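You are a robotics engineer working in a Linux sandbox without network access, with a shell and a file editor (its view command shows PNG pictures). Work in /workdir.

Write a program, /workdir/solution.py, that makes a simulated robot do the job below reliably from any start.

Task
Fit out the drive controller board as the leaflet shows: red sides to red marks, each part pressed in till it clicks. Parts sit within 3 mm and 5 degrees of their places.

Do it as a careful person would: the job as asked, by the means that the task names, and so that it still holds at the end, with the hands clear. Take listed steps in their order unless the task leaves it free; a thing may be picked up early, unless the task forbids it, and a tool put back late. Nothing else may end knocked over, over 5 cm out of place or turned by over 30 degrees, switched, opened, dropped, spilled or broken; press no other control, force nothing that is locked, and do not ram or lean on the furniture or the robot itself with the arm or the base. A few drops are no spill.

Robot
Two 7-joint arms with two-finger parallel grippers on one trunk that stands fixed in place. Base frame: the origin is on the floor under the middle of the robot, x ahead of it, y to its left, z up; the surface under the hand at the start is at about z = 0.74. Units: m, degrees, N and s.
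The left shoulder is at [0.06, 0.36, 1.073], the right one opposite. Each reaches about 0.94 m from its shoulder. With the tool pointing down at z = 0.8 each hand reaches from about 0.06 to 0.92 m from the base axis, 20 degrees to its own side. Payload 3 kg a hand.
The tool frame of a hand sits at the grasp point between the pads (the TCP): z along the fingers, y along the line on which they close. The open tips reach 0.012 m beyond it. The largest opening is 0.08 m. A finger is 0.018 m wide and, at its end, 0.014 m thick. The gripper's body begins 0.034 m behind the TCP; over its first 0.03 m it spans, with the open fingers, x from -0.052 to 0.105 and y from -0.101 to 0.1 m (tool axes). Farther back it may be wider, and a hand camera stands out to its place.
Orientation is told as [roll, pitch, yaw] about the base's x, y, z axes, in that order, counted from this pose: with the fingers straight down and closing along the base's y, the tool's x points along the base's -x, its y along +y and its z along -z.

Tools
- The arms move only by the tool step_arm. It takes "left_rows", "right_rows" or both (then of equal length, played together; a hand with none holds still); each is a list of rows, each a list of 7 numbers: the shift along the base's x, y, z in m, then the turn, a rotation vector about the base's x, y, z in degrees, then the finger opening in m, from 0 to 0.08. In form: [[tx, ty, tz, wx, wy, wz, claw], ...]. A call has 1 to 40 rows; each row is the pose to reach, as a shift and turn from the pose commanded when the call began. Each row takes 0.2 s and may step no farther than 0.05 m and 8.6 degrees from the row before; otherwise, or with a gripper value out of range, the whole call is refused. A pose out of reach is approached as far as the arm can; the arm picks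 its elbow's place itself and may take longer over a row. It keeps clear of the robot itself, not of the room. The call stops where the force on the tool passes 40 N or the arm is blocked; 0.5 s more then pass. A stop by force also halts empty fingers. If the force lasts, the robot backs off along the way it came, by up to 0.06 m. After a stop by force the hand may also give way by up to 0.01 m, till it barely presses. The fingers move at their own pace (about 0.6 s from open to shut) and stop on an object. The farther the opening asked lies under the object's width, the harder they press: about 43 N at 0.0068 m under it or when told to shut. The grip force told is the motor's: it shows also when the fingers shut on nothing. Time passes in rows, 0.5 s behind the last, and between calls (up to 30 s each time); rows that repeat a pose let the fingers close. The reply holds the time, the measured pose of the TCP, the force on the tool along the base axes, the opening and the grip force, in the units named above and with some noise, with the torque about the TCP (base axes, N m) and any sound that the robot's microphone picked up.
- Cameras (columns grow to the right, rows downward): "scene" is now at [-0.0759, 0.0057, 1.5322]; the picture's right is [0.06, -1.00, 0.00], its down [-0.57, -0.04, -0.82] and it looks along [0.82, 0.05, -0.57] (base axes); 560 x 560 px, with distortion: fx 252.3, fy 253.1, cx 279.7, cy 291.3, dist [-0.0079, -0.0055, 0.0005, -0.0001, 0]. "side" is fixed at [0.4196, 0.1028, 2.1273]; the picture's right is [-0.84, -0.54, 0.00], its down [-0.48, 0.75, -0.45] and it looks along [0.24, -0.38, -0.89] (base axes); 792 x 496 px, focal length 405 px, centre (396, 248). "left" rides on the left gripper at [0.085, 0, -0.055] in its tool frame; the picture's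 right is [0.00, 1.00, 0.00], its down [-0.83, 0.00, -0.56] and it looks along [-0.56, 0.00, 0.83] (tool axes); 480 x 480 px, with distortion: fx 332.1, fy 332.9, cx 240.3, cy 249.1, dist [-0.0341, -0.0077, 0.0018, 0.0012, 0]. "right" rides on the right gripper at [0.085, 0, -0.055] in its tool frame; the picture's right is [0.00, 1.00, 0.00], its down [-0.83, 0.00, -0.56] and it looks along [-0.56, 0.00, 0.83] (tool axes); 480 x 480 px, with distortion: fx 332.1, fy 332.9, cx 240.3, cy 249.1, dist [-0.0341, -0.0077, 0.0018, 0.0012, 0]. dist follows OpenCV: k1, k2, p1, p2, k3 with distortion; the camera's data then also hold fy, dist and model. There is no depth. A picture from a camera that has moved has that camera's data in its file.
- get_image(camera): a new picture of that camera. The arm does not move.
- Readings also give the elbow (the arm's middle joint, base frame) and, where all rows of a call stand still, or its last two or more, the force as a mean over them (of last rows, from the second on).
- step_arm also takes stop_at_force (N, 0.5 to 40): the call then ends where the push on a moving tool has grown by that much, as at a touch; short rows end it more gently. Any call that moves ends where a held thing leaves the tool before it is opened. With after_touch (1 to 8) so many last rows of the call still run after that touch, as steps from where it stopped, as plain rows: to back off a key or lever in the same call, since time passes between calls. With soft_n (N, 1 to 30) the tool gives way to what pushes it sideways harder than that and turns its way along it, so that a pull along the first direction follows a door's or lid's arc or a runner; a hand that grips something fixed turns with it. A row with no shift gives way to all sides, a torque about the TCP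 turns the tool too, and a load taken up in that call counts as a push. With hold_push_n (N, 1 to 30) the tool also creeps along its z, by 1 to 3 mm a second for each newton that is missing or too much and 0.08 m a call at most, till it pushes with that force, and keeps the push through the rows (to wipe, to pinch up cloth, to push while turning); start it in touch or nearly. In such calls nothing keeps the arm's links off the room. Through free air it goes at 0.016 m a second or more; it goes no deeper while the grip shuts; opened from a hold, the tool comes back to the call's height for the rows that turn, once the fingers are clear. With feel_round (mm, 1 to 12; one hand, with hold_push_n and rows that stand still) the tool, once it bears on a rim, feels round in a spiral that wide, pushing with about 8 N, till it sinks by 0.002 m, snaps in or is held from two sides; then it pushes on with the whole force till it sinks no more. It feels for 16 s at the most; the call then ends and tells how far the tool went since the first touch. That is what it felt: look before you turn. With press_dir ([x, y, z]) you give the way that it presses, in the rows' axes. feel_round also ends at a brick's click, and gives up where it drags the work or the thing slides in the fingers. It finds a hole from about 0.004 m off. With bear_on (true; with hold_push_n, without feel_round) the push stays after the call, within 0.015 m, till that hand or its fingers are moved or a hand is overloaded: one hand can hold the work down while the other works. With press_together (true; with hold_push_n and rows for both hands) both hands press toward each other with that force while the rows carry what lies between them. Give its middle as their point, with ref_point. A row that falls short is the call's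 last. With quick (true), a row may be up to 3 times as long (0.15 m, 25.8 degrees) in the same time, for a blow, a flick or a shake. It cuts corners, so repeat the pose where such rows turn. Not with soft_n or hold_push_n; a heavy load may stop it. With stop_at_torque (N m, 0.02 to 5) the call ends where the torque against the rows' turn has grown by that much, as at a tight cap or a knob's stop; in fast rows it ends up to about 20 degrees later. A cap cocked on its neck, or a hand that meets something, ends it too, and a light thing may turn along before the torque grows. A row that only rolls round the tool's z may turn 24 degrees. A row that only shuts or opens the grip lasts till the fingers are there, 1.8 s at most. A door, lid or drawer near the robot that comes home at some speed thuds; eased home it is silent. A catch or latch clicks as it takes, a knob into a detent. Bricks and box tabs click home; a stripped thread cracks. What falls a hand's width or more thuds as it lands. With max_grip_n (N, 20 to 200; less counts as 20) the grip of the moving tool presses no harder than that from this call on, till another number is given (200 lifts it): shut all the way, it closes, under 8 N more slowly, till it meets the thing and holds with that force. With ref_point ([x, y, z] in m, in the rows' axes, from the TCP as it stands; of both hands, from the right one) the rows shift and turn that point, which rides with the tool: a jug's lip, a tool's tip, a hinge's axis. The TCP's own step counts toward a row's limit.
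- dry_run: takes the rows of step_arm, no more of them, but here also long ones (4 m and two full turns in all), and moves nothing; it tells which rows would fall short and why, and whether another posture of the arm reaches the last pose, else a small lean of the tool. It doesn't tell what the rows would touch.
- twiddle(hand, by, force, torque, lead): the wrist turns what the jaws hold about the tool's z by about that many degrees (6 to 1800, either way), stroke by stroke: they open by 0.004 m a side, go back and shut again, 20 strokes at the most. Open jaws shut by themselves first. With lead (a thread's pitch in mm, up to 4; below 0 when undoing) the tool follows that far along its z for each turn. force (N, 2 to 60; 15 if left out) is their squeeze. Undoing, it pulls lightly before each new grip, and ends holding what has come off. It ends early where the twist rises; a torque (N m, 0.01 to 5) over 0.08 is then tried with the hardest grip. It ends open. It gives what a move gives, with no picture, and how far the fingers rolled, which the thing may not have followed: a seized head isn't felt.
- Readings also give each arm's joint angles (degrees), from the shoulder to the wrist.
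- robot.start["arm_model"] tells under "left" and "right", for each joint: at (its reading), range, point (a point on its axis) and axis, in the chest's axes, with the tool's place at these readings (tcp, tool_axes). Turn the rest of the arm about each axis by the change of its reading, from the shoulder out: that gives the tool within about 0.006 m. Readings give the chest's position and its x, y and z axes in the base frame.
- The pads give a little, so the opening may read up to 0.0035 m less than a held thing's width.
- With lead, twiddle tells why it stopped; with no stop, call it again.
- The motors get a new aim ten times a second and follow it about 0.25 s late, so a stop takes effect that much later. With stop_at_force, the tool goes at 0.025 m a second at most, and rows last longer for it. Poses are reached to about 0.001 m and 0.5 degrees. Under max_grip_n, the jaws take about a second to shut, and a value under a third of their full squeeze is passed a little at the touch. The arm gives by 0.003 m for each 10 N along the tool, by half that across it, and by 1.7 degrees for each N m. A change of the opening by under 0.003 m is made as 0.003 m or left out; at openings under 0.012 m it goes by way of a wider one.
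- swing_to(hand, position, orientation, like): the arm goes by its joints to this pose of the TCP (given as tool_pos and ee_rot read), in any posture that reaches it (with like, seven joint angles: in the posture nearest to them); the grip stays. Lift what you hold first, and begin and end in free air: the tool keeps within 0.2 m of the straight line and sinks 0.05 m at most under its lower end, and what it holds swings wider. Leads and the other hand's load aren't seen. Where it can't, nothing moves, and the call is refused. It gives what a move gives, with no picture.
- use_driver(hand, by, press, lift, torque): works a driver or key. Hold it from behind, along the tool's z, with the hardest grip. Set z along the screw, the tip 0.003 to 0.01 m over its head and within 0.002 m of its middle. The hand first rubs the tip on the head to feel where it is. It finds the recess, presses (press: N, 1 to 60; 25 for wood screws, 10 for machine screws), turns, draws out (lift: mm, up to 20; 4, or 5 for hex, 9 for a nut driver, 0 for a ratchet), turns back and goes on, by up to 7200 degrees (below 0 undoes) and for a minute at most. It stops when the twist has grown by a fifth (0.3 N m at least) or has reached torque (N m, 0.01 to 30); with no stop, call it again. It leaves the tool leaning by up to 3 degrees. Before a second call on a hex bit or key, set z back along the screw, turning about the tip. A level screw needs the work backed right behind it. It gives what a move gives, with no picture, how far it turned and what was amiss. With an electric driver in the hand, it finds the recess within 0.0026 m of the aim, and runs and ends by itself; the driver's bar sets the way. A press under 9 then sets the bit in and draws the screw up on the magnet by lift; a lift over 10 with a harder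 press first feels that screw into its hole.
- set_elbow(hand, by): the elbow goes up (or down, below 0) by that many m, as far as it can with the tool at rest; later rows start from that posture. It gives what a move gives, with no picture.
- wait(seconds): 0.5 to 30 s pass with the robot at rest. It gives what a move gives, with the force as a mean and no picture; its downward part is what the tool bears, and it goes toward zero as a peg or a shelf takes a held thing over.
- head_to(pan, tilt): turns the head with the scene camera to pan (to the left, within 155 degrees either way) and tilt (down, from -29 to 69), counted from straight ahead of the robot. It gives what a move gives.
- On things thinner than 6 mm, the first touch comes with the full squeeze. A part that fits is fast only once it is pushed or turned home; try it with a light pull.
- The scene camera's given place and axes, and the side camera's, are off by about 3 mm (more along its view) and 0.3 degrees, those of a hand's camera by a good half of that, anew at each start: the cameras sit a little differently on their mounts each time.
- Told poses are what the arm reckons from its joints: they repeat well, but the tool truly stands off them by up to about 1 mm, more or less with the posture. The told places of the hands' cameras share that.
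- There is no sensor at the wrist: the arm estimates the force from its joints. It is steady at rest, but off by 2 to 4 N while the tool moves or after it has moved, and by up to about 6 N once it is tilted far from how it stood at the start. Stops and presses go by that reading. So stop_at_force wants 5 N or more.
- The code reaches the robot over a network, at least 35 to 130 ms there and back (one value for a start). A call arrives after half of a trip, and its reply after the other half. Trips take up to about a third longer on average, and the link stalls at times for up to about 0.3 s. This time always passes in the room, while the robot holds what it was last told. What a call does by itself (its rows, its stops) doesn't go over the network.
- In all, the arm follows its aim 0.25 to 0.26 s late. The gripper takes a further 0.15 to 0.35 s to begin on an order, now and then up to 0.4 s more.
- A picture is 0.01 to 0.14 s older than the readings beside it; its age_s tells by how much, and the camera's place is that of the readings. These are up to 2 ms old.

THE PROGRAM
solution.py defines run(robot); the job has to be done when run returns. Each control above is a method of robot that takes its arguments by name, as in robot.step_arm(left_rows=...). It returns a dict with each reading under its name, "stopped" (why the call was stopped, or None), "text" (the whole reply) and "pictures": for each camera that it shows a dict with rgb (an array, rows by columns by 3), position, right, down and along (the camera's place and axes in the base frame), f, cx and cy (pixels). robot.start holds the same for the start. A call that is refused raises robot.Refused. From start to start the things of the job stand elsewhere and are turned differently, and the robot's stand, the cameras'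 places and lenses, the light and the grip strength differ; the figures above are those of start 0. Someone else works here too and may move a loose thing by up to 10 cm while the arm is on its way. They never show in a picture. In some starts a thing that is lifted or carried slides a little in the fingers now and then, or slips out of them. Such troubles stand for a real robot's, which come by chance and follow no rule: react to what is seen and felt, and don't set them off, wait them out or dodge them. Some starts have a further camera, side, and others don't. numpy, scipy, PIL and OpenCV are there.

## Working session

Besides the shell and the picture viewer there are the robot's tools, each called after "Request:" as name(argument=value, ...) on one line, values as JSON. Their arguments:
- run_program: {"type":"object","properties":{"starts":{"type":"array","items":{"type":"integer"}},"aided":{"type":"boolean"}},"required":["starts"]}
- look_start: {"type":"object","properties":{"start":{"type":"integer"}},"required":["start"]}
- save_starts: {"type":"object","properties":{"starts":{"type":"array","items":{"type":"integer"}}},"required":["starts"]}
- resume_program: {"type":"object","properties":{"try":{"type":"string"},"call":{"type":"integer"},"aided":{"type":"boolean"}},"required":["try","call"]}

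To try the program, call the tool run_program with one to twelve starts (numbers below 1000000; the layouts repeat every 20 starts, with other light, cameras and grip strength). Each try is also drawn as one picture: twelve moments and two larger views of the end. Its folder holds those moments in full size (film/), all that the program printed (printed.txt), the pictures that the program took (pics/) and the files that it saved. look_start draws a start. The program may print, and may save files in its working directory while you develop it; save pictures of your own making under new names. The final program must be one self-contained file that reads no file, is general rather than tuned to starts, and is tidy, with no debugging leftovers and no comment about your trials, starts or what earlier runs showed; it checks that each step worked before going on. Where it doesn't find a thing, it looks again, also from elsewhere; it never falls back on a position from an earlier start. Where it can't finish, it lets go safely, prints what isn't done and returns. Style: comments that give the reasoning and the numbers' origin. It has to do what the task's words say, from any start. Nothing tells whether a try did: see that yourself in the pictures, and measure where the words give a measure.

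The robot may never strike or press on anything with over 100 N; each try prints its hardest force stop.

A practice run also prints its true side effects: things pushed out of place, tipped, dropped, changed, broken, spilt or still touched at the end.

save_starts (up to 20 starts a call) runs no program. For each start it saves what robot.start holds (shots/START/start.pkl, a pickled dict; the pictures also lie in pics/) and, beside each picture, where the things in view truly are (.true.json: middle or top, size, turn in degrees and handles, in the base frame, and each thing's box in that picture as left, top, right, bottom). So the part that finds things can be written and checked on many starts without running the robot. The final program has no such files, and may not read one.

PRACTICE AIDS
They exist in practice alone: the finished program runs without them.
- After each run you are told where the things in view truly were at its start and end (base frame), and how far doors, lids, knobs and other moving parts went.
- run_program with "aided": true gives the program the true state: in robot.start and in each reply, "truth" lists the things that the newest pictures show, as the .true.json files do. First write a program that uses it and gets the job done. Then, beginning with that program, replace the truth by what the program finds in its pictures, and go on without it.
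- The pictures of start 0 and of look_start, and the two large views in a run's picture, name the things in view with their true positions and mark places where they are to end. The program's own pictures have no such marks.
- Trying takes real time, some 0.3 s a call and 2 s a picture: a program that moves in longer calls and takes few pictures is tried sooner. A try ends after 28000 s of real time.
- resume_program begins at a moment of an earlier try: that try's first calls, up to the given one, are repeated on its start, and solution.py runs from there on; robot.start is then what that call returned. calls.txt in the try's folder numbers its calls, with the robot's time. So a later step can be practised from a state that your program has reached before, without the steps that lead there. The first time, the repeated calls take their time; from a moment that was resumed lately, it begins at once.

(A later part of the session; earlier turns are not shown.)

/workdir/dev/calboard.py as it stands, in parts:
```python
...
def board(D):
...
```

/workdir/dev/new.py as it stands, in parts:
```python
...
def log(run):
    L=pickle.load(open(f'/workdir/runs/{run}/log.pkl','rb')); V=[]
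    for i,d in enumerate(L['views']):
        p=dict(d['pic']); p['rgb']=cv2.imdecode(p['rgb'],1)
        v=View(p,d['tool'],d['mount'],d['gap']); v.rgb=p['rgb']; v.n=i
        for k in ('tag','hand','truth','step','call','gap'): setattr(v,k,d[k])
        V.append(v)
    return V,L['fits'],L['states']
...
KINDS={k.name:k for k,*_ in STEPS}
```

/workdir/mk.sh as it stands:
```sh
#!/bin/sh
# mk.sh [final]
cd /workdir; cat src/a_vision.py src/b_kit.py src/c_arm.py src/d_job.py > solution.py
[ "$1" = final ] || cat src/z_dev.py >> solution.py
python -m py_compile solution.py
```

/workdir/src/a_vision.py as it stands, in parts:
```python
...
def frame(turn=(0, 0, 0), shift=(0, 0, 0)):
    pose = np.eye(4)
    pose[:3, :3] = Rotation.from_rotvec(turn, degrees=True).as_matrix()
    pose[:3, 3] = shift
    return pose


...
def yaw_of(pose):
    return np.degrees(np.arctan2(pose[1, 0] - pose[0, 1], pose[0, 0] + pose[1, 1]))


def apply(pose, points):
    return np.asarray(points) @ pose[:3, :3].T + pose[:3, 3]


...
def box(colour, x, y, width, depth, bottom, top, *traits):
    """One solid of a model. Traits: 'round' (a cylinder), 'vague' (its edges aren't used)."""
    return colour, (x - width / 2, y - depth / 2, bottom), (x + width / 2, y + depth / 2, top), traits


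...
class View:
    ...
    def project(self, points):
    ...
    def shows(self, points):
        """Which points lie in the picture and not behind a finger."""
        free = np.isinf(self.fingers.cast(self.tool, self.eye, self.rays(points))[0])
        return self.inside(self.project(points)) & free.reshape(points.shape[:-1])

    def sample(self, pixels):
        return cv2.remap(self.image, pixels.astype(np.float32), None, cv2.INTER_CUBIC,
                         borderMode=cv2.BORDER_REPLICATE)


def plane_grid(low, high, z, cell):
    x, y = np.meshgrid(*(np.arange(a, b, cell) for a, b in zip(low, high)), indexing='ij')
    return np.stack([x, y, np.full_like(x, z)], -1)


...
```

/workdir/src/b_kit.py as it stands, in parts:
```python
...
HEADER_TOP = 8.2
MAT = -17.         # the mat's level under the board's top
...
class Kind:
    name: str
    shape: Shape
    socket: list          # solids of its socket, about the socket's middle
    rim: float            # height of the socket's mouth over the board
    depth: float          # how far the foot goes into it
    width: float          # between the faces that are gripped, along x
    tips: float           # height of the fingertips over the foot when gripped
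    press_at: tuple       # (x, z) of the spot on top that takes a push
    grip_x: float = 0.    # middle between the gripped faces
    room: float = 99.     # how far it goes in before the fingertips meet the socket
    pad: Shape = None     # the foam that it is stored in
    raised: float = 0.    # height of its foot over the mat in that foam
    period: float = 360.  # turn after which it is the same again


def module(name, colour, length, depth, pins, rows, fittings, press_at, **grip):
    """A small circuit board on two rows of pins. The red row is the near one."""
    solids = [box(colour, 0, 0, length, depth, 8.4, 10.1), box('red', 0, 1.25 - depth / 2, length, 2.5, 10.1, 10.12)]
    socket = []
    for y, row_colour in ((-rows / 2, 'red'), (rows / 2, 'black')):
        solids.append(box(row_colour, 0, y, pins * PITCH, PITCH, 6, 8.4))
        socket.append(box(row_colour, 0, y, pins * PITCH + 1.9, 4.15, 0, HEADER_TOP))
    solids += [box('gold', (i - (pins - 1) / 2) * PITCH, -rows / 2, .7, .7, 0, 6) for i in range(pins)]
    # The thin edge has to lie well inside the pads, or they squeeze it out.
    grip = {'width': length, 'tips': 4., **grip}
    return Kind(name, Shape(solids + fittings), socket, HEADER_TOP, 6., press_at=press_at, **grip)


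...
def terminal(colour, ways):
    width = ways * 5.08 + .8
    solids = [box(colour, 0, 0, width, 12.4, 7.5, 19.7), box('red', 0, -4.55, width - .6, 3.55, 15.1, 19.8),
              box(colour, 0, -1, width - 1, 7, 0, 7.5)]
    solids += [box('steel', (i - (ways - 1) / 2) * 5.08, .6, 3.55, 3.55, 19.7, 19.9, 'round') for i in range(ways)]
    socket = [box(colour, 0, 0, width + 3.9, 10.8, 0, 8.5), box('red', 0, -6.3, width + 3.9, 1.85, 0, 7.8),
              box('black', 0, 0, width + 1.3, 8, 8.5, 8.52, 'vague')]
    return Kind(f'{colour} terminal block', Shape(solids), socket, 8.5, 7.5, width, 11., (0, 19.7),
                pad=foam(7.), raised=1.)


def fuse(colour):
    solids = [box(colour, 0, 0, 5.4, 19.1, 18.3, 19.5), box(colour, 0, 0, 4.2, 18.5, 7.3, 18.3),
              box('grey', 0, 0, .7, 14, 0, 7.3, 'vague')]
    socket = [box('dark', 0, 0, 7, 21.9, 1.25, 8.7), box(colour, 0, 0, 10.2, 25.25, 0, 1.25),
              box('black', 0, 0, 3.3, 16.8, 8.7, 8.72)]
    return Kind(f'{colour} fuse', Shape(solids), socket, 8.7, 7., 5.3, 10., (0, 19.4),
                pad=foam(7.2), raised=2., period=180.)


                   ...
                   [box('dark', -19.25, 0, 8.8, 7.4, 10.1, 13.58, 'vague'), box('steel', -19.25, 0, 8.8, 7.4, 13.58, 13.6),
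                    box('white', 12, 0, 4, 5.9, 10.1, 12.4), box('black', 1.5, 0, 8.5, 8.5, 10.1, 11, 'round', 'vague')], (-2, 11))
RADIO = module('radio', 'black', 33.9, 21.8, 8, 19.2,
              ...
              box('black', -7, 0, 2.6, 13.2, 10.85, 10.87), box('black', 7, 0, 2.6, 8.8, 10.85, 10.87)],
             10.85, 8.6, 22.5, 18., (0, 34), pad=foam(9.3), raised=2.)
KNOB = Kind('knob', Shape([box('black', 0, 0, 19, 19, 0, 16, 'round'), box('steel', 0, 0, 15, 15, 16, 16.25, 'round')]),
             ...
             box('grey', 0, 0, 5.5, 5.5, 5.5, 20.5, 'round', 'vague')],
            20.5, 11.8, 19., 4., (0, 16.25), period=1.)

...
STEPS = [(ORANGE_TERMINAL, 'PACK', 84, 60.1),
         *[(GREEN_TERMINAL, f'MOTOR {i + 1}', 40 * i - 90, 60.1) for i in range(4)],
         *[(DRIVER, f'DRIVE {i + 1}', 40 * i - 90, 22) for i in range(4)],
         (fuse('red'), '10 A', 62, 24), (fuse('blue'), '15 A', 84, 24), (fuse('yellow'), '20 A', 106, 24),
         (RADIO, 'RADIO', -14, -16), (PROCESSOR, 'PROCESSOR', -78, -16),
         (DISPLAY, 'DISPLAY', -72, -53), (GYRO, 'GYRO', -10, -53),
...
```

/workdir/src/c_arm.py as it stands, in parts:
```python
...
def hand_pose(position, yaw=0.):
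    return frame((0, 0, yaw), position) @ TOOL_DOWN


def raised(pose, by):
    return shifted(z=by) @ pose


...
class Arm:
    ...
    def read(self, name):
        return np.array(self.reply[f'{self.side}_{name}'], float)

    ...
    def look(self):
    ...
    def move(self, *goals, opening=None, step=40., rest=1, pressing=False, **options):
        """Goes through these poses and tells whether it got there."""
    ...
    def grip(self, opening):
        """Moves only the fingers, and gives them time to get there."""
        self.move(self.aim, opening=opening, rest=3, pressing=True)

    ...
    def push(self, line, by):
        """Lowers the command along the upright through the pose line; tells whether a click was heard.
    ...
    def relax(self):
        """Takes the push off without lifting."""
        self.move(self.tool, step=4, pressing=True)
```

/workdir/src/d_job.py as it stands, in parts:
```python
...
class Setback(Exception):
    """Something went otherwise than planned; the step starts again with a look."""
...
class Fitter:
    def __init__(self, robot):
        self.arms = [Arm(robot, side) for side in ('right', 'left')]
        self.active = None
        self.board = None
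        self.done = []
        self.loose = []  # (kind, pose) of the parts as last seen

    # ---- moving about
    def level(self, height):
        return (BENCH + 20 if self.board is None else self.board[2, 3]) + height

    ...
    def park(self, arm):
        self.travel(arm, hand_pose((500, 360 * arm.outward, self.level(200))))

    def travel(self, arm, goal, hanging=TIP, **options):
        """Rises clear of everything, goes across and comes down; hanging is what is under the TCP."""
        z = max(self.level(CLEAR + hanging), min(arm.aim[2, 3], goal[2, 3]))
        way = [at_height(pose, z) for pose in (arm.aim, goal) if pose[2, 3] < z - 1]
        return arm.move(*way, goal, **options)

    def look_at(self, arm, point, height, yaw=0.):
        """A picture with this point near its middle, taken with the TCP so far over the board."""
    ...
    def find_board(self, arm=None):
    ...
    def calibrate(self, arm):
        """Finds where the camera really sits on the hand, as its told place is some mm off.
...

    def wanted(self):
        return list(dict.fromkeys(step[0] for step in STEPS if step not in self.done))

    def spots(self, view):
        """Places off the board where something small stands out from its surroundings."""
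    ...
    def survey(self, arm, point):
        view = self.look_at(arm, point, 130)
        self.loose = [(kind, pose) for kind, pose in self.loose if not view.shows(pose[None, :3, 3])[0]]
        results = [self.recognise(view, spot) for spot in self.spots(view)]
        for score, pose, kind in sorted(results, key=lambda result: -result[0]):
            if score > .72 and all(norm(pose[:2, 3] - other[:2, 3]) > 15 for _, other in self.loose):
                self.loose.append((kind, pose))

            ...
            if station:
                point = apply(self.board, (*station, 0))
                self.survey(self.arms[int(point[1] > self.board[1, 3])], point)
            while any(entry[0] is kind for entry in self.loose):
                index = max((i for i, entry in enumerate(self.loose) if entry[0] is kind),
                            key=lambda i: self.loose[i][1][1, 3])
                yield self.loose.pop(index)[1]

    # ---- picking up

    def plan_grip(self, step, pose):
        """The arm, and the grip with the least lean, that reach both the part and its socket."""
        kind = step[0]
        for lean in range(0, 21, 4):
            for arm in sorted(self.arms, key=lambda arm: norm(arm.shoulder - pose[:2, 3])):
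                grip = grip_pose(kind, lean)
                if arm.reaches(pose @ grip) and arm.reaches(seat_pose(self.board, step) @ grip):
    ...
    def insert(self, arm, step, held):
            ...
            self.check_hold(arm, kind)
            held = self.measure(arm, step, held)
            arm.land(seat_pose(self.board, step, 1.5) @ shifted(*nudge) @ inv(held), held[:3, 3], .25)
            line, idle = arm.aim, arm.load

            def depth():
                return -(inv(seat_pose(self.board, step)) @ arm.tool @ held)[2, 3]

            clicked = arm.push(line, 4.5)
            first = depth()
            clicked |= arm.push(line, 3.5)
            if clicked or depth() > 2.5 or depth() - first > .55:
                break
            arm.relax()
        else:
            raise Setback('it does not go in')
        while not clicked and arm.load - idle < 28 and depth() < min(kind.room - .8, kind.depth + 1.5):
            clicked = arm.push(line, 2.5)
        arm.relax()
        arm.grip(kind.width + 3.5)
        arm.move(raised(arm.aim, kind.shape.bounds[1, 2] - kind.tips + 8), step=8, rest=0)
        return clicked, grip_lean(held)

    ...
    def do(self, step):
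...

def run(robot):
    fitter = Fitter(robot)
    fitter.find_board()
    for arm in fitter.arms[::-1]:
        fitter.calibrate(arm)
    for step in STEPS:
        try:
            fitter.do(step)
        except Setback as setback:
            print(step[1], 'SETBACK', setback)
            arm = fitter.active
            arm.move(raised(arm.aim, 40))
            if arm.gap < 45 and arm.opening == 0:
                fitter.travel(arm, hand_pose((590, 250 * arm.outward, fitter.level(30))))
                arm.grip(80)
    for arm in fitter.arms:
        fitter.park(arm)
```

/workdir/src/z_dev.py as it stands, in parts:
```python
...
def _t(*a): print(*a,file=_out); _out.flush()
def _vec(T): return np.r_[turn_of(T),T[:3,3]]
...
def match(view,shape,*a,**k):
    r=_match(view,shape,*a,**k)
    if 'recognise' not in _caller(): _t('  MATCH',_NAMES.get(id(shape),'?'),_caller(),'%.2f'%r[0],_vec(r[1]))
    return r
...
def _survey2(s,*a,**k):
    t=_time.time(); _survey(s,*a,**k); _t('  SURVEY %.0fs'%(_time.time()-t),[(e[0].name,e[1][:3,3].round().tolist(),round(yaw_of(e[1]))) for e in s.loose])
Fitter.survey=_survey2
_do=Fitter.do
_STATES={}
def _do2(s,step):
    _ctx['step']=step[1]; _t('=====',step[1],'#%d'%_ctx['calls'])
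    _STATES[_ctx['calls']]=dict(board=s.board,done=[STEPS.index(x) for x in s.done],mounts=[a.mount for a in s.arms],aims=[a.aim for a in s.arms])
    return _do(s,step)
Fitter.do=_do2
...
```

View /tmp/a.png

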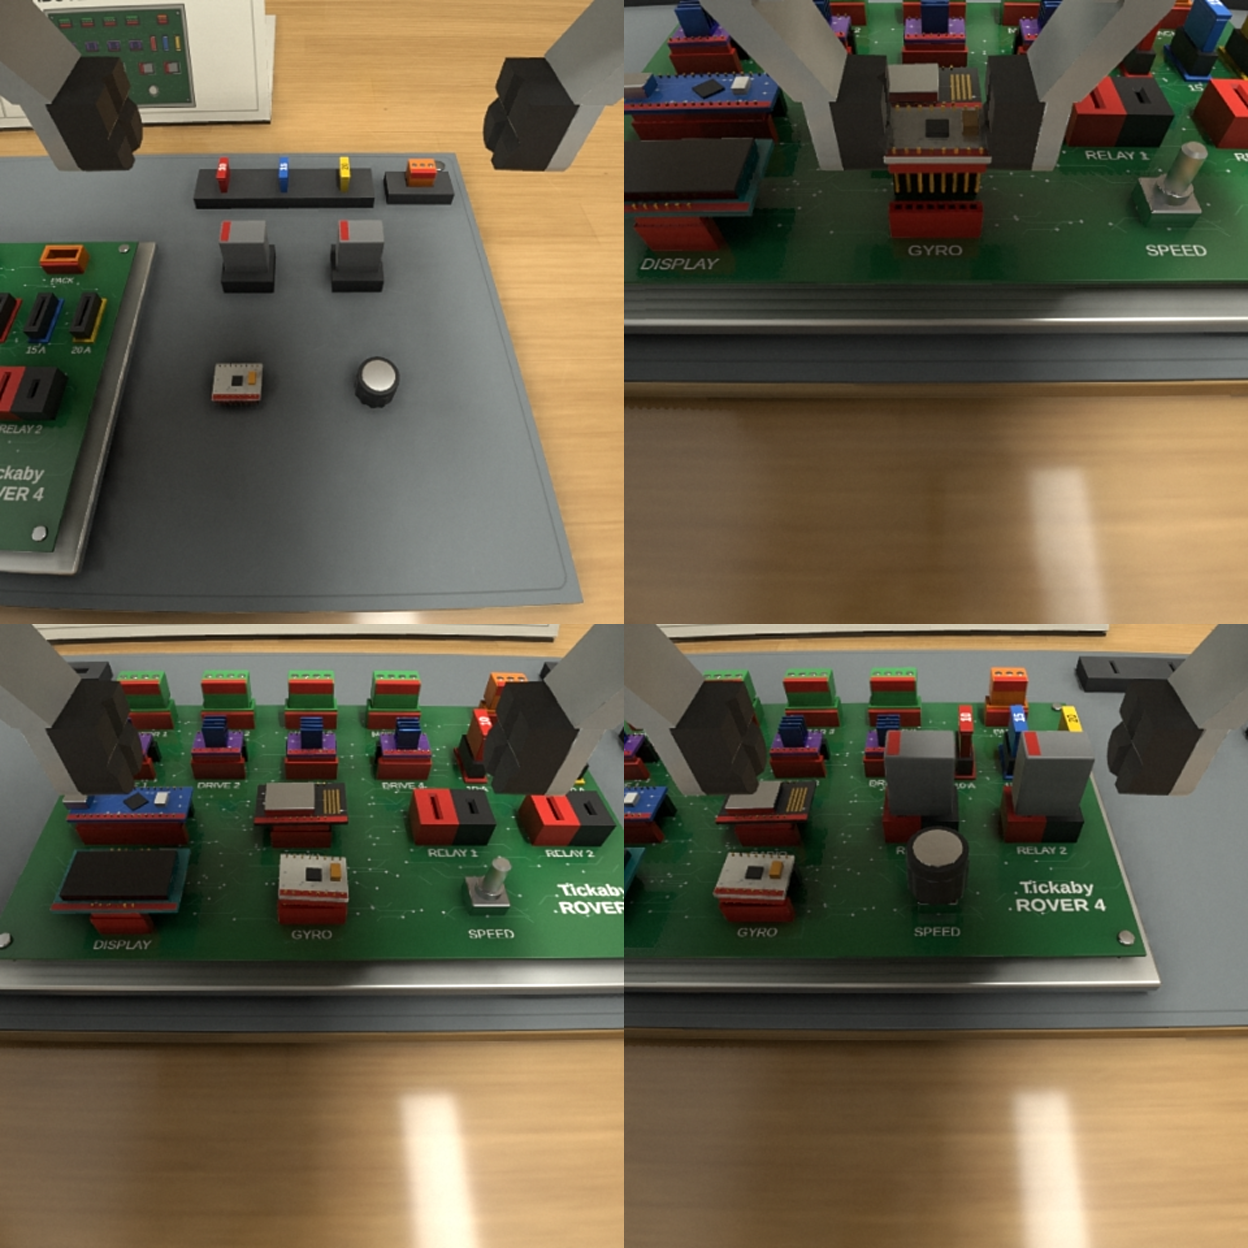

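```bash
cd /workdir && python - <<'EOF'
import re
p='src/b_kit.py'; s=open(p).read()
s=s.replace("""    depth: float          # how far the foot goes into it
""","""    depth: float          # how far the foot goes into it
    lead: float           # how far it goes in before the contacts hold it up
""")
s=s.replace("socket, HEADER_TOP, 6., press_at","socket, HEADER_TOP, 6., 1.2, press_at")
s=s.replace("""    solids = [box(colour, 0, 0, width, 12.4, 7.5, 19.7), box('red', 0, -4.55, width - .6, 3.55, 15.1, 19.8),
              box(colour, 0, -1, width - 1, 7, 0, 7.5)]
    solids += [box('steel', (i - (ways - 1) / 2) * 5.08, .6,""","""    solids = [box(colour, 0, 1.6, width, 12.4, 7.5, 19.7), box('red', 0, -2.95, width - .6, 3.55, 15.1, 19.8),
              box(colour, 0, 0, width - 1, 7, 0, 7.5)]
    solids += [box('steel', (i - (ways - 1) / 2) * 5.08, 2.2,""")
s=s.replace("socket, 8.5, 7.5, width,","socket, 8.5, 7.5, 6., width,")
s=s.replace("socket, 8.7, 7., 5.3,","socket, 8.7, 7., 1.4, 5.3,")
s=s.replace("10.85, 8.6, 22.5,","10.85, 8.6, 2., 22.5,")
s=s.replace("20.5, 11.8, 19.,","20.5, 11.8, 10., 19.,")
s=s.replace("'round', 'vague')], (-2, 11))","'round', 'vague')], (-2, 11),\n                   width=45.6, grip_x=-.8)")
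open(p,'w').write(s)

p='src/d_job.py'; s=open(p).read()
a=s.index("    def wanted(self):"); b=s.index("    # ---- picking up")
s=s[:a]+'''    def survey(self, point):
        """Takes a picture about this point and notes where something small stands out off the board."""
        view = self.look_at(self.arms[int(point[1] > 0)], point, 130)
        points = plane_grid(view.eye[:2] - (20, 220), view.eye[:2] + (340, 220), self.level(MAT + 12), 1.5)
        seen = cv2.GaussianBlur(view.sample(view.project(points)), (0, 0), 1)
        around = cv2.medianBlur(np.clip(seen / 1.5 + 128, 0, 255).astype(np.uint8), 37)
        strange = cv2.GaussianBlur(norm(seen - (around - 128.) * 1.5, axis=2), (0, 0), 3)
        strange[~view.shows(points) | self.over_board(points)] = 0
        self.spots = [entry for entry in self.spots if not view.shows(entry[1][None])[0]]
        for _ in range(30):
            if strange.max() > 12:
                spot = points[np.unravel_index(strange.argmax(), strange.shape)]
                strange[norm(points - spot, axis=2) < 22] = 0
                self.spots.append((view, spot, {}))

    def over_board(self, points):
        return (np.abs(apply(inv(self.board), points))[..., :2] < (125, 83)).all(-1)

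    def recognise(self, kind, view, spot):
        """How much what stands at this spot looks like such a part: (correlation, pose)."""
        place = (*spot[:2], self.level(MAT + kind.raised))
        poses = [frame((0, 0, yaw), place) for yaw in np.arange(0, kind.period, 20)]
        score, pose = match(view, kind.shape, poses, 22, 1.4, pad=kind.pad)
        if score > .55:
            poses = [pose @ frame((0, 0, yaw)) for yaw in (-10, -5, 0, 5, 10)]
            score, pose = match(view, kind.shape, poses, 4, 1, pad=kind.pad)
        return 0 if self.over_board(pose[:3, 3]) else score, pose

    def sightings(self, kind):
        """Yields places where such a part was seen, looking about further as they run out."""
        for _ in range(len(self.stations) + 1):
            while True:
                for view, spot, likeness in self.spots:
                    if kind not in likeness:
                        likeness[kind] = self.recognise(kind, view, spot)
                score, pose = max((entry[2][kind] for entry in self.spots), key=lambda e: e[0], default=(0, None))
                if score < .75:
                    break
                self.spots = [entry for entry in self.spots if norm((entry[2][kind][1] - pose)[:2, 3]) > 6]
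                yield pose
                self.survey_next = pose
            self.stations.append(self.stations.pop(0))
            self.survey(apply(self.board, self.stations[-1]))

'''+s[b:]
s=s.replace("                self.survey_next = pose\n","")
s=s.replace("""        self.loose = []  # (kind, pose) of the parts as last seen
""","""        self.spots = []  # (view, point, likeness by kind) of things seen beside the board
        self.stations = [(side * 215, ahead, 0) for ahead in (50, -60) for side in (1, -1)]
""")
a=s.index("            clicked = arm.push(line, 4.5)"); b=s.index("        arm.grip(kind.width + 3.5)")
s=s[:a]+'''            clicked = arm.push(line, 7.5)
            while not clicked and arm.load - idle < (12 if depth() < kind.lead / 2 else 30) \\
                    and depth() < min(kind.room - .8, kind.depth + 1.5) and not arm.reply['stopped']:
                clicked = arm.push(line, 4)
            entered = clicked or depth() > kind.lead + 1
            arm.relax()
            if entered:
                break
        else:
            raise Setback('it does not go in')
'''+s[b:]
s=s.replace("""            clicked = arm.push(line, 2.5)
        arm.move(raised(home, 20)""","""            clicked = arm.push(line, 4)
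        arm.move(raised(home, 20)""")
a=s.index("def run(robot):")
s=s[:a]+'''def run(robot):
    fitter = Fitter(robot)
    fitter.find_board()
    for arm in fitter.arms[::-1]:
        fitter.calibrate(arm)
    for step in STEPS:
        for attempt in range(2):
            try:
                fitter.do(step)
                break
            except Setback as setback:
                print(step[1], 'SETBACK', setback)
                arm = fitter.active
                arm.look()
                arm.move(raised(arm.aim, 40))
                if arm.gap > 2 and arm.opening == 0:
                    fitter.travel(arm, hand_pose((620, 250 * arm.outward, fitter.level(12))))
                    arm.grip(80)
                fitter.look_at(arm, arm.aim[:3, 3], 130)
                fitter.find_board(arm)
    for arm in fitter.arms:
        fitter.park(arm)
'''
open(p,'w').write(s)
p='src/z_dev.py'; s=open(p).read()
s=s.replace("""[(e[0].name,e[1][:3,3].round().tolist(),round(yaw_of(e[1]))) for e in s.loose])""","len(s.spots))")
s=s.replace("""Fitter.survey=_survey2
""","""Fitter.survey=_survey2
_sight=Fitter.sightings
def _sight2(s,kind):
    for p in _sight(s,kind):
        _t('  SIGHT',kind.name,_vec(p)); yield p
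Fitter.sightings=_sight2
""")
open(p,'w').write(s)
EOF
./mk.sh; cat > /tmp/t.py <<'EOF'
exec(open('/workdir/dev/new.py').read())
V,F,S=log('007_start16')
print([(v.n,v.tag) for v in V if 'survey' in v.tag])
f=Fitter.__new__(Fitter); f.board=S[25]['board']; f.spots=[]; f.arms=[0,1]
for v in [V[7],V[13]]:
    f.look_at=lambda *a:v
    f.survey((0,0)); print(len(f.spots))
    for k in KINDS.values():
        t=time.time()
        R=sorted([f.recognise(k,w,s) for w,s,_ in f.spots if w is v],key=lambda r:-r[0])
        print(k.name,'%.1fs'%(time.time()-t),[(round(r[0],2),r[1][:2,3].round().tolist()) for r in R[:6]])
EOF
python /tmp/t.py | cut -c1-260
```

```text
[(7, 'look_at<survey'), (12, 'look_at<survey'), (13, 'look_at<survey')]
30
orange terminal block 2.5s [(0.9, [824.0, -341.0]), (0.9, [825.0, -341.0]), (0.9, [824.0, -341.0]), (0.9, [824.0, -341.0]), (0.89, [824.0, -342.0]), (0.6, [772.0, -291.0])]
green terminal block 2.8s [(0.7, [772.0, -292.0]), (0.7, [824.0, -213.0]), (0.7, [771.0, -220.0]), (0.7, [771.0, -292.0]), (0.69, [823.0, -212.0]), (0.55, [826.0, -340.0])]
driver 2.7s [(0.61, [782.0, -213.0]), (0.61, [783.0, -213.0]), (0.56, [782.0, -283.0]), (0.49, [781.0, -283.0]), (0.49, [837.0, -356.0]), (0.48, [835.0, -300.0])]
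red fuse 1.2s [(0.88, [824.0, -216.0]), (0.88, [824.0, -216.0]), (0.78, [771.0, -289.0]), (0.77, [770.0, -289.0]), (0.75, [771.0, -223.0]), (0.72, [826.0, -341.0])]
blue fuse 1.0s [(0.85, [824.0, -254.0]), (0.83, [824.0, -254.0]), (0.53, [829.0, -359.0]), (0.52, [825.0, -326.0]), (0.51, [828.0, -359.0]), (0.51, [828.0, -359.0])]
yellow fuse 1.1s [(0.95, [824.0, -292.0]), (0.94, [824.0, -292.0]), (0.93, [824.0, -291.0]), (0.65, [828.0, -342.0]), (0.65, [825.0, -216.0]), (0.64, [828.0, -342.0])]
radio 3.8s [(0.57, [774.0, -299.0]), (0.56, [774.0, -299.0]), (0.55, [774.0, -229.0]), (0.52, [690.0, -233.0]), (0.5, [687.0, -298.0]), (0.48, [780.0, -302.0])]
processor 5.2s [(0.57, [620.0, -364.0]), (0.5, [828.0, -366.0]), (0.5, [827.0, -366.0]), (0.48, [829.0, -365.0]), (0.46, [848.0, -182.0]), (0.46, [850.0, -319.0])]
display 3.4s [(0.46, [815.0, -206.0]), (0.46, [815.0, -205.0]), (0.44, [746.0, -292.0]), (0.43, [748.0, -293.0]), (0.42, [815.0, -347.0]), (0.41, [817.0, -347.0])]
gyro 2.6s [(0.86, [687.0, -236.0]), (0.57, [783.0, -298.0]), (0.56, [783.0, -297.0]), (0.55, [840.0, -342.0]), (0.55, [841.0, -342.0]), (0.54, [782.0, -228.0])]
relay 2.8s [(0.93, [757.0, -235.0]), (0.93, [756.0, -296.0]), (0.93, [757.0, -296.0]), (0.92, [757.0, -295.0]), (0.92, [757.0, -236.0]), (0.68, [808.0, -212.0])]
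knob 0.2s [(0.93, [687.0, -301.0]), (0.64, [773.0, -305.0]), (0.64, [773.0, -305.0]), (0.62, [774.0, -238.0]), (0.46, [831.0, -315.0]), (0.45, [830.0, -315.0])]
59
orange terminal block 2.2s [(0.58, [823.0, 230.0]), (0.58, [823.0, 230.0]), (0.56, [823.0, 231.0]), (0.55, [823.0, 103.0]), (0.54, [822.0, 102.0]), (0.54, [822.0, 188.0])]
green terminal block 2.5s [(0.92, [824.0, 103.0]), (0.92, [824.0, 187.0]), (0.92, [825.0, 229.0]), (0.92, [824.0, 229.0]), (0.92, [824.0, 145.0]), (0.92, [824.0, 103.0])]
driver 2.4s [(0.89, [762.0, 103.0]), (0.87, [762.0, 188.0]), (0.86, [762.0, 230.0]), (0.86, [762.0, 145.0]), (0.7, [700.0, 211.0]), (0.69, [700.0, 212.0])]
red fuse 0.9s [(0.67, [820.0, 103.0]), (0.67, [820.0, 104.0]), (0.65, [820.0, 145.0]), (0.65, [820.0, 229.0]), (0.65, [821.0, 229.0]), (0.64, [820.0, 188.0])]
blue fuse 0.8s [(0.54, [699.0, 210.0]), (0.53, [760.0, 105.0]), (0.53, [699.0, 210.0]), (0.51, [824.0, 206.0]), (0.51, [825.0, 126.0]), (0.51, [760.0, 228.0])]
yellow fuse 0.8s [(0.51, [823.0, 103.0]), (0.51, [854.0, -28.0]), (0.51, [855.0, -29.0]), (0.5, [823.0, 229.0]), (0.5, [821.0, 229.0]), (0.49, [820.0, 187.0])]
radio 3.6s [(0.89, [702.0, 124.0]), (0.89, [702.0, 124.0]), (0.43, [831.0, 178.0]), (0.41, [831.0, 225.0]), (0.4, [831.0, 135.0]), (0.39, [833.0, 227.0])]
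processor 5.0s [(0.94, [702.0, 205.0]), (0.93, [702.0, 204.0]), (0.54, [603.0, 243.0]), (0.53, [829.0, 365.0]), (0.51, [832.0, 254.0]), (0.5, [830.0, 254.0])]
display 3.2s [(0.93, [642.0, 165.0]), (0.48, [623.0, 251.0]), (0.45, [912.0, 189.0]), (0.45, [704.0, 127.0]), (0.43, [682.0, 130.0]), (0.41, [868.0, 35.0])]
gyro 2.5s [(0.64, [700.0, 120.0]), (0.6, [841.0, 144.0]), (0.59, [841.0, 189.0]), (0.59, [841.0, 99.0]), (0.58, [841.0, 233.0]), (0.58, [841.0, 233.0])]
relay 2.3s [(0.54, [807.0, 146.0]), (0.54, [810.0, 106.0]), (0.53, [810.0, 225.0]), (0.51, [807.0, 226.0]), (0.5, [807.0, 105.0]), (0.5, [809.0, 185.0])]
knob 0.1s [(0.43, [777.0, 189.0]), (0.42, [700.0, 133.0]), (0.42, [777.0, 145.0]), (0.41, [777.0, 235.0]), (0.39, [900.0, -22.0]), (0.38, [700.0, 131.0])]
```

Request:
run_program(starts=[1,2,3,4], aided=true)

```text
start 1: the program ran to its end; ended at 753 s after 477 calls; force stops 1, the hardest at 40 N; side effects: none; picture: runs/008_start1/film.png
truly, at the start (base frame, m): drive controller board middle [0.695, -0.06, 0.769], turned -87.0 degrees; purple driver module middle [0.751, 0.228, 0.761], turned -87.0 degrees; green terminal block middle [0.815, 0.231, 0.762], turned -87.0 degrees; purple driver module middle [0.753, 0.186, 0.761], turned -87.0 degrees; green terminal block middle [0.817, 0.189, 0.762], turned -87.0 degrees; purple driver module middle [0.755, 0.144, 0.761], turned -87.0 degrees; green terminal block middle [0.819, 0.147, 0.762], turned -87.0 degrees; purple driver module middle [0.757, 0.102, 0.761], turned -87.0 degrees; green terminal block middle [0.821, 0.105, 0.762], turned -87.0 degrees; orange terminal block middle [0.842, -0.339, 0.762], turned -87.0 degrees; red fuse middle [0.834, -0.214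, 0.763], turned -87.0 degrees; blue fuse middle [0.836, -0.252, 0.763], turned -87.0 degrees; yellow fuse middle [0.838, -0.29, 0.763], turned -87.0 degrees; blue processor module middle [0.692, 0.201, 0.758], turned -87.0 degrees; black radio module middle [0.696, 0.12, 0.758], turned -87.0 degrees; grey relay middle [0.768, -0.237, 0.77], turned -87.0 degrees
truly, at the end (base frame, m): drive controller board middle [0.696, -0.061, 0.769], turned -87.0 degrees; purple driver module middle [0.713, 0.03, 0.78], turned -88.0 degrees; green terminal block middle [0.757, -0.048, 0.779], turned -88.0 degrees; purple driver module middle [0.717, -0.05, 0.779], turned -88.0 degrees; green terminal block middle [0.755, -0.008, 0.779], turned -87.0 degrees; purple driver module middle [0.719, -0.09, 0.78], turned -88.0 degrees; green terminal block middle [0.753, 0.032, 0.779], turned -88.0 degrees; purple driver module middle [0.715, -0.01, 0.78], turned -88.0 degrees; green terminal block middle [0.759, -0.088, 0.779], turned -88.0 degrees; orange terminal block middle [0.762, -0.142, 0.779], turned -87.0 degrees; red fuse middle [0.722, -0.122, 0.78], turned -88.0 degrees; blue fuse middle [0.724, -0.144, 0.78], turned -88.0 degrees; blue processor module middle [0.676, 0.017, 0.777], turned -88.0 degrees; black radio module middle [0.679, -0.048, 0.777], turned -88.0 degrees; grey relay middle [0.684, -0.152, 0.787], turned -87.0 degrees; grey relay middle [0.682, -0.106, 0.787], turned -88.0 degrees
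 stops so far: 1, the hardest at 40 N
    RELAY 2 #432 grip<pick stops so far: 1, the hardest at 40 N
    RELAY 2 #433 pick<do stops so far: 1, the hardest at 40 N
    RELAY 2 #434 travel<insert stops so far: 1, the hardest at 40 N
    RELAY 2 #435 insert<do stops so far: 1, the hardest at 40 N
    RELAY 2 #437 land<insert stops so far: 1, the hardest at 40 N
    RELAY 2 #438 land<insert stops so far: 1, the hardest at 40 N
    RELAY 2 #439 land<insert stops so far: 1, the hardest at 40 N
    RELAY 2 #440 land<insert stops so far: 1, the hardest at 40 N
    RELAY 2 #441 land<insert stops so far: 1, the hardest at 40 N
    RELAY 2 #442 push<insert stops so far: 1, the hardest at 40 N
    RELAY 2 #443 push<insert stops so far: 1, the hardest at 40 N
    RELAY 2 #444 push<insert stops so far: 1, the hardest at 40 N
    RELAY 2 #445 push<insert stops so far: 1, the hardest at 40 N
    RELAY 2 #447 relax<insert stops so far: 1, the hardest at 40 N
    RELAY 2 #448 grip<insert stops so far: 1, the hardest at 40 N
    RELAY 2 #449 insert<do stops so far: 1, the hardest at 40 N
    RELAY 2 #450 travel<look_at stops so far: 1, the hardest at 40 N
    SPEED #452 travel<pick stops so far: 1, the hardest at 40 N
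    SPEED #454 pick<do stops so far: 1, the hardest at 40 N
    SPEED #455 pick<do stops so far: 1, the hardest at 40 N
    SPEED #457 grip<pick stops so far: 1, the hardest at 40 N
    SPEED #458 pick<do stops so far: 1, the hardest at 40 N
    SPEED #459 travel<insert stops so far: 1, the hardest at 40 N
    SPEED #460 insert<do stops so far: 1, the hardest at 40 N
    SPEED #462 land<insert stops so far: 1, the hardest at 40 N
    SPEED #463 land<insert stops so far: 1, the hardest at 40 N
    SPEED #464 land<insert stops so far: 1, the hardest at 40 N
    SPEED #465 push<insert stops so far: 1, the hardest at 40 N
    SPEED #466 push<insert stops so far: 1, the hardest at 40 N
    SPEED #467 push<insert stops so far: 1, the hardest at 40 N
    SPEED #468 push<insert stops so far: 1, the hardest at 40 N
    SPEED #469 push<insert stops so far: 1, the hardest at 40 N
    SPEED #471 relax<insert stops so far: 1, the hardest at 40 N
    SPEED #472 grip<insert stops so far: 1, the hardest at 40 N
    SPEED #473 insert<do stops so far: 1, the hardest at 40 N
    SPEED #474 travel<look_at stops so far: 1, the hardest at 40 N
    SPEED #476 travel<park stops so far: 1, the hardest at 40 N
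    SPEED #477 travel<park stops so far: 1, the hardest at 40 N
real 1212 s

start 2: the program ran to its end; ended at 812 s after 511 calls; force stops 1, the hardest at 40 N; side effects: none; picture: runs/008_start2/film.png
truly, at the start (base frame, m): drive controller board middle [0.692, -0.055, 0.769], turned -90.0 degrees; purple driver module middle [0.762, 0.23, 0.761], turned -90.0 degrees; green terminal block middle [0.826, 0.23, 0.762], turned -90.0 degrees; purple driver module middle [0.762, 0.188, 0.761], turned -90.0 degrees; green terminal block middle [0.826, 0.188, 0.762], turned -90.0 degrees; purple driver module middle [0.762, 0.146, 0.761], turned -90.0 degrees; green terminal block middle [0.826, 0.146, 0.762], turned -90.0 degrees; purple driver module middle [0.762, 0.104, 0.761], turned -90.0 degrees; green terminal block middle [0.826, 0.104, 0.762], turned -90.0 degrees; orange terminal block middle [0.826, -0.34, 0.762], turned -90.0 degrees; red fuse middle [0.824, -0.215, 0.763], turned -90.0 degrees; blue fuse middle [0.824, -0.253, 0.763], turned -90.0 degrees; yellow fuse middle [0.824, -0.291, 0.763], turned -90.0 degrees; blue processor module middle [0.702, 0.205, 0.758], turned -90.0 degrees; black radio module middle [0.702, 0.125, 0.758], turned -90.0 degrees; grey relay middle [0.757, -0.235, 0.77], turned -90.0 degrees
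truly, at the end (base frame, m): drive controller board middle [0.693, -0.055, 0.769], turned -90.0 degrees; purple driver module middle [0.715, 0.035, 0.78], turned -90.0 degrees; green terminal block middle [0.755, -0.085, 0.779], turned -90.0 degrees; purple driver module middle [0.715, -0.005, 0.779], turned -90.0 degrees; green terminal block middle [0.755, 0.035, 0.779], turned -90.0 degrees; purple driver module middle [0.715, -0.085, 0.779], turned -90.0 degrees; green terminal block middle [0.755, -0.005, 0.779], turned -90.0 degrees; purple driver module middle [0.715, -0.045, 0.78], turned -90.0 degrees; green terminal block middle [0.755, -0.045, 0.779], turned -90.0 degrees; orange terminal block middle [0.755, -0.139, 0.779], turned -90.0 degrees; red fuse middle [0.717, -0.117, 0.78], turned -90.0 degrees; blue fuse middle [0.717, -0.139, 0.78], turned -90.0 degrees; blue processor module middle [0.677, 0.024, 0.777], turned -90.0 degrees; black radio module middle [0.677, -0.041, 0.777], turned -90.0 degrees; grey relay middle [0.677, -0.145, 0.787], turned -90.0 degrees; grey relay middle [0.677, -0.099, 0.787], turned -90.0 degrees
vel<pick stops so far: 1, the hardest at 40 N
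    RELAY 2 #465 pick<do stops so far: 1, the hardest at 40 N
    RELAY 2 #466 pick<do stops so far: 1, the hardest at 40 N
    RELAY 2 #468 grip<pick stops so far: 1, the hardest at 40 N
    RELAY 2 #469 pick<do stops so far: 1, the hardest at 40 N
    RELAY 2 #470 travel<insert stops so far: 1, the hardest at 40 N
    RELAY 2 #471 insert<do stops so far: 1, the hardest at 40 N
    RELAY 2 #473 land<insert stops so far: 1, the hardest at 40 N
    RELAY 2 #474 land<insert stops so far: 1, the hardest at 40 N
    RELAY 2 #475 land<insert stops so far: 1, the hardest at 40 N
    RELAY 2 #476 push<insert stops so far: 1, the hardest at 40 N
    RELAY 2 #477 push<insert stops so far: 1, the hardest at 40 N
    RELAY 2 #478 push<insert stops so far: 1, the hardest at 40 N
    RELAY 2 #479 push<insert stops so far: 1, the hardest at 40 N
    RELAY 2 #481 relax<insert stops so far: 1, the hardest at 40 N
    RELAY 2 #482 grip<insert stops so far: 1, the hardest at 40 N
    RELAY 2 #483 insert<do stops so far: 1, the hardest at 40 N
    RELAY 2 #484 travel<look_at stops so far: 1, the hardest at 40 N
    SPEED #486 travel<pick stops so far: 1, the hardest at 40 N
    SPEED #488 pick<do stops so far: 1, the hardest at 40 N
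    SPEED #489 pick<do stops so far: 1, the hardest at 40 N
    SPEED #491 grip<pick stops so far: 1, the hardest at 40 N
    SPEED #492 pick<do stops so far: 1, the hardest at 40 N
    SPEED #493 travel<insert stops so far: 1, the hardest at 40 N
    SPEED #494 insert<do stops so far: 1, the hardest at 40 N
    SPEED #496 land<insert stops so far: 1, the hardest at 40 N
    SPEED #497 land<insert stops so far: 1, the hardest at 40 N
    SPEED #498 land<insert stops so far: 1, the hardest at 40 N
    SPEED #499 push<insert stops so far: 1, the hardest at 40 N
    SPEED #500 push<insert stops so far: 1, the hardest at 40 N
    SPEED #501 push<insert stops so far: 1, the hardest at 40 N
    SPEED #502 push<insert stops so far: 1, the hardest at 40 N
    SPEED #503 push<insert stops so far: 1, the hardest at 40 N
    SPEED #505 relax<insert stops so far: 1, the hardest at 40 N
    SPEED #506 grip<insert stops so far: 1, the hardest at 40 N
    SPEED #507 insert<do stops so far: 1, the hardest at 40 N
    SPEED #508 travel<look_at stops so far: 1, the hardest at 40 N
    SPEED #510 travel<park stops so far: 1, the hardest at 40 N
    SPEED #511 travel<park stops so far: 1, the hardest at 40 N
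real 1287 s

start 3: the program ran to its end; ended at 941 s after 619 calls; force stops 36, the hardest at 48 N; side effects: none; picture: runs/008_start3/film.png
truly, at the start (base frame, m): drive controller board middle [0.692, -0.055, 0.769], turned -90.0 degrees; purple driver module middle [0.762, 0.23, 0.761], turned -90.0 degrees; green terminal block middle [0.826, 0.23, 0.762], turned -90.0 degrees; purple driver module middle [0.762, 0.188, 0.761], turned -90.0 degrees; green terminal block middle [0.826, 0.188, 0.762], turned -90.0 degrees; purple driver module middle [0.762, 0.146, 0.761], turned -90.0 degrees; green terminal block middle [0.826, 0.146, 0.762], turned -90.0 degrees; purple driver module middle [0.762, 0.104, 0.761], turned -90.0 degrees; green terminal block middle [0.826, 0.104, 0.762], turned -90.0 degrees; orange terminal block middle [0.826, -0.34, 0.762], turned -90.0 degrees; red fuse middle [0.824, -0.215, 0.763], turned -90.0 degrees; blue fuse middle [0.824, -0.253, 0.763], turned -90.0 degrees; yellow fuse middle [0.824, -0.291, 0.763], turned -90.0 degrees; blue processor module middle [0.702, 0.206, 0.758], turned -90.0 degrees; black radio module middle [0.702, 0.125, 0.758], turned -90.0 degrees; grey relay middle [0.757, -0.235, 0.77], turned -90.0 degrees
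truly, at the end (base frame, m): drive controller board middle [0.691, -0.055, 0.769], turned -90.0 degrees; purple driver module middle [0.713, 0.035, 0.78], turned -90.0 degrees; green terminal block middle [0.753, -0.045, 0.779], turned -90.0 degrees; purple driver module middle [0.713, -0.045, 0.78], turned -90.0 degrees; green terminal block middle [0.753, -0.085, 0.779], turned -90.0 degrees; purple driver module middle [0.713, -0.085, 0.78], turned -90.0 degrees; green terminal block middle [0.753, -0.005, 0.779], turned -90.0 degrees; purple driver module middle [0.713, -0.005, 0.78], turned -90.0 degrees; green terminal block middle [0.753, 0.035, 0.779], turned -90.0 degrees; orange terminal block middle [0.753, -0.139, 0.779], turned -90.0 degrees; red fuse middle [0.715, -0.117, 0.78], turned -90.0 degrees; blue fuse middle [0.715, -0.139, 0.78], turned -90.0 degrees; blue processor module middle [0.675, 0.023, 0.777], turned -90.0 degrees; black radio module middle [0.675, -0.041, 0.777], turned -90.0 degrees; grey relay middle [0.675, -0.145, 0.787], turned -90.0 degrees; grey relay middle [0.675, -0.099, 0.787], turned -90.0 degrees
the hardest at 48 N
    RELAY 2 #571 push<insert stops so far: 36, the hardest at 48 N
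    RELAY 2 #572 push<insert stops so far: 36, the hardest at 48 N
    RELAY 2 #574 relax<insert stops so far: 36, the hardest at 48 N
    RELAY 2 #575 grip<insert stops so far: 36, the hardest at 48 N
    RELAY 2 #576 insert<do stops so far: 36, the hardest at 48 N
    RELAY 2 #577 travel<look_at stops so far: 36, the hardest at 48 N
    SPEED #579 travel<pick stops so far: 36, the hardest at 48 N
    SPEED #581 pick<do stops so far: 36, the hardest at 48 N
    SPEED #582 pick<do stops so far: 36, the hardest at 48 N
    SPEED #584 grip<pick stops so far: 36, the hardest at 48 N
    SPEED #585 pick<do stops so far: 36, the hardest at 48 N
    SPEED #586 travel<insert stops so far: 36, the hardest at 48 N stopped in row 4 (right hand): the held thing left the tool; the commanded pose is now the measured one
SPEED SETBACK it slipped out
    SPEED #588 run<run stops so far: 36, the hardest at 48 N
    SPEED #589 travel<look_at stops so far: 36, the hardest at 48 N
    SPEED #591 travel<look_at stops so far: 36, the hardest at 48 N
    SPEED #593 travel<look_at stops so far: 36, the hardest at 48 N
    SPEED #595 travel<pick stops so far: 36, the hardest at 48 N
    SPEED #597 pick<do stops so far: 36, the hardest at 48 N
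    SPEED #598 pick<do stops so far: 36, the hardest at 48 N
    SPEED #600 grip<pick stops so far: 36, the hardest at 48 N
    SPEED #601 pick<do stops so far: 36, the hardest at 48 N
    SPEED #602 travel<insert stops so far: 36, the hardest at 48 N
    SPEED #603 insert<do stops so far: 36, the hardest at 48 N
    SPEED #605 land<insert stops so far: 36, the hardest at 48 N
    SPEED #606 land<insert stops so far: 36, the hardest at 48 N
    SPEED #607 push<insert stops so far: 36, the hardest at 48 N
    SPEED #608 push<insert stops so far: 36, the hardest at 48 N
    SPEED #609 push<insert stops so far: 36, the hardest at 48 N
    SPEED #610 push<insert stops so far: 36, the hardest at 48 N
    SPEED #611 push<insert stops so far: 36, the hardest at 48 N
    SPEED #613 relax<insert stops so far: 36, the hardest at 48 N
    SPEED #614 grip<insert stops so far: 36, the hardest at 48 N
    SPEED #615 insert<do stops so far: 36, the hardest at 48 N
    SPEED #616 travel<look_at stops so far: 36, the hardest at 48 N
    SPEED #618 travel<park stops so far: 36, the hardest at 48 N
    SPEED #619 travel<park stops so far: 36, the hardest at 48 N
real 1556 s

start 4: the program ran to its end; ended at 940 s after 586 calls; force stops 0; side effects: none; picture: runs/008_start4/film.png
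truly, at the start (base frame, m): drive controller board middle [0.697, -0.065, 0.769], turned -89.0 degrees; purple driver module middle [0.763, 0.22, 0.761], turned -89.0 degrees; green terminal block middle [0.827, 0.221, 0.762], turned -89.0 degrees; purple driver module middle [0.763, 0.178, 0.761], turned -89.0 degrees; green terminal block middle [0.827, 0.179, 0.762], turned -89.0 degrees; purple driver module middle [0.764, 0.136, 0.761], turned -89.0 degrees; green terminal block middle [0.828, 0.137, 0.762], turned -89.0 degrees; purple driver module middle [0.764, 0.095, 0.761], turned -89.0 degrees; green terminal block middle [0.829, 0.095, 0.762], turned -89.0 degrees; orange terminal block middle [0.835, -0.349, 0.762], turned -89.0 degrees; red fuse middle [0.831, -0.224, 0.763], turned -89.0 degrees; blue fuse middle [0.832, -0.262, 0.763], turned -89.0 degrees; yellow fuse middle [0.832, -0.3, 0.763], turned -89.0 degrees; blue processor module middle [0.703, 0.195, 0.758], turned -89.0 degrees; black radio module middle [0.704, 0.115, 0.758], turned -89.0 degrees; grey relay middle [0.764, -0.245, 0.77], turned -89.0 degrees
truly, at the end (base frame, m): drive controller board middle [0.699, -0.065, 0.769], turned -89.0 degrees; purple driver module middle [0.721, -0.055, 0.78], turned -89.0 degrees; green terminal block middle [0.761, -0.054, 0.779], turned -89.0 degrees; purple driver module middle [0.72, -0.014, 0.779], turned -89.0 degrees; green terminal block middle [0.76, -0.014, 0.779], turned -89.0 degrees; purple driver module middle [0.722, -0.095, 0.78], turned -88.0 degrees; green terminal block middle [0.76, 0.026, 0.779], turned -89.0 degrees; purple driver module middle [0.72, 0.025, 0.779], turned -89.0 degrees; green terminal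 block middle [0.802, -0.037, 0.757], turned -94.0 degrees; orange terminal block middle [0.763, -0.148, 0.779], turned -89.0 degrees; red fuse middle [0.724, -0.126, 0.78], turned -89.0 degrees; blue fuse middle [0.725, -0.148, 0.78], turned -89.0 degrees; yellow fuse middle [0.726, -0.17, 0.78], turned -89.0 degrees; blue processor module middle [0.682, 0.014, 0.777], turned -89.0 degrees; black radio module middle [0.683, -0.051, 0.777], turned -89.0 degrees; grey relay middle [0.685, -0.109, 0.787], turned -89.0 degrees
    MOTOR 4 #124 travel<insert stopped in row 4 (left hand): the held thing left the tool; the commanded pose is now the measured one
MOTOR 4 SETBACK it slipped out
    MOTOR 4 #144 travel<insert stopped in row 8 (left hand): the held thing left the tool; the commanded pose is now the measured one
MOTOR 4 SETBACK it slipped out
real 1602 s
```

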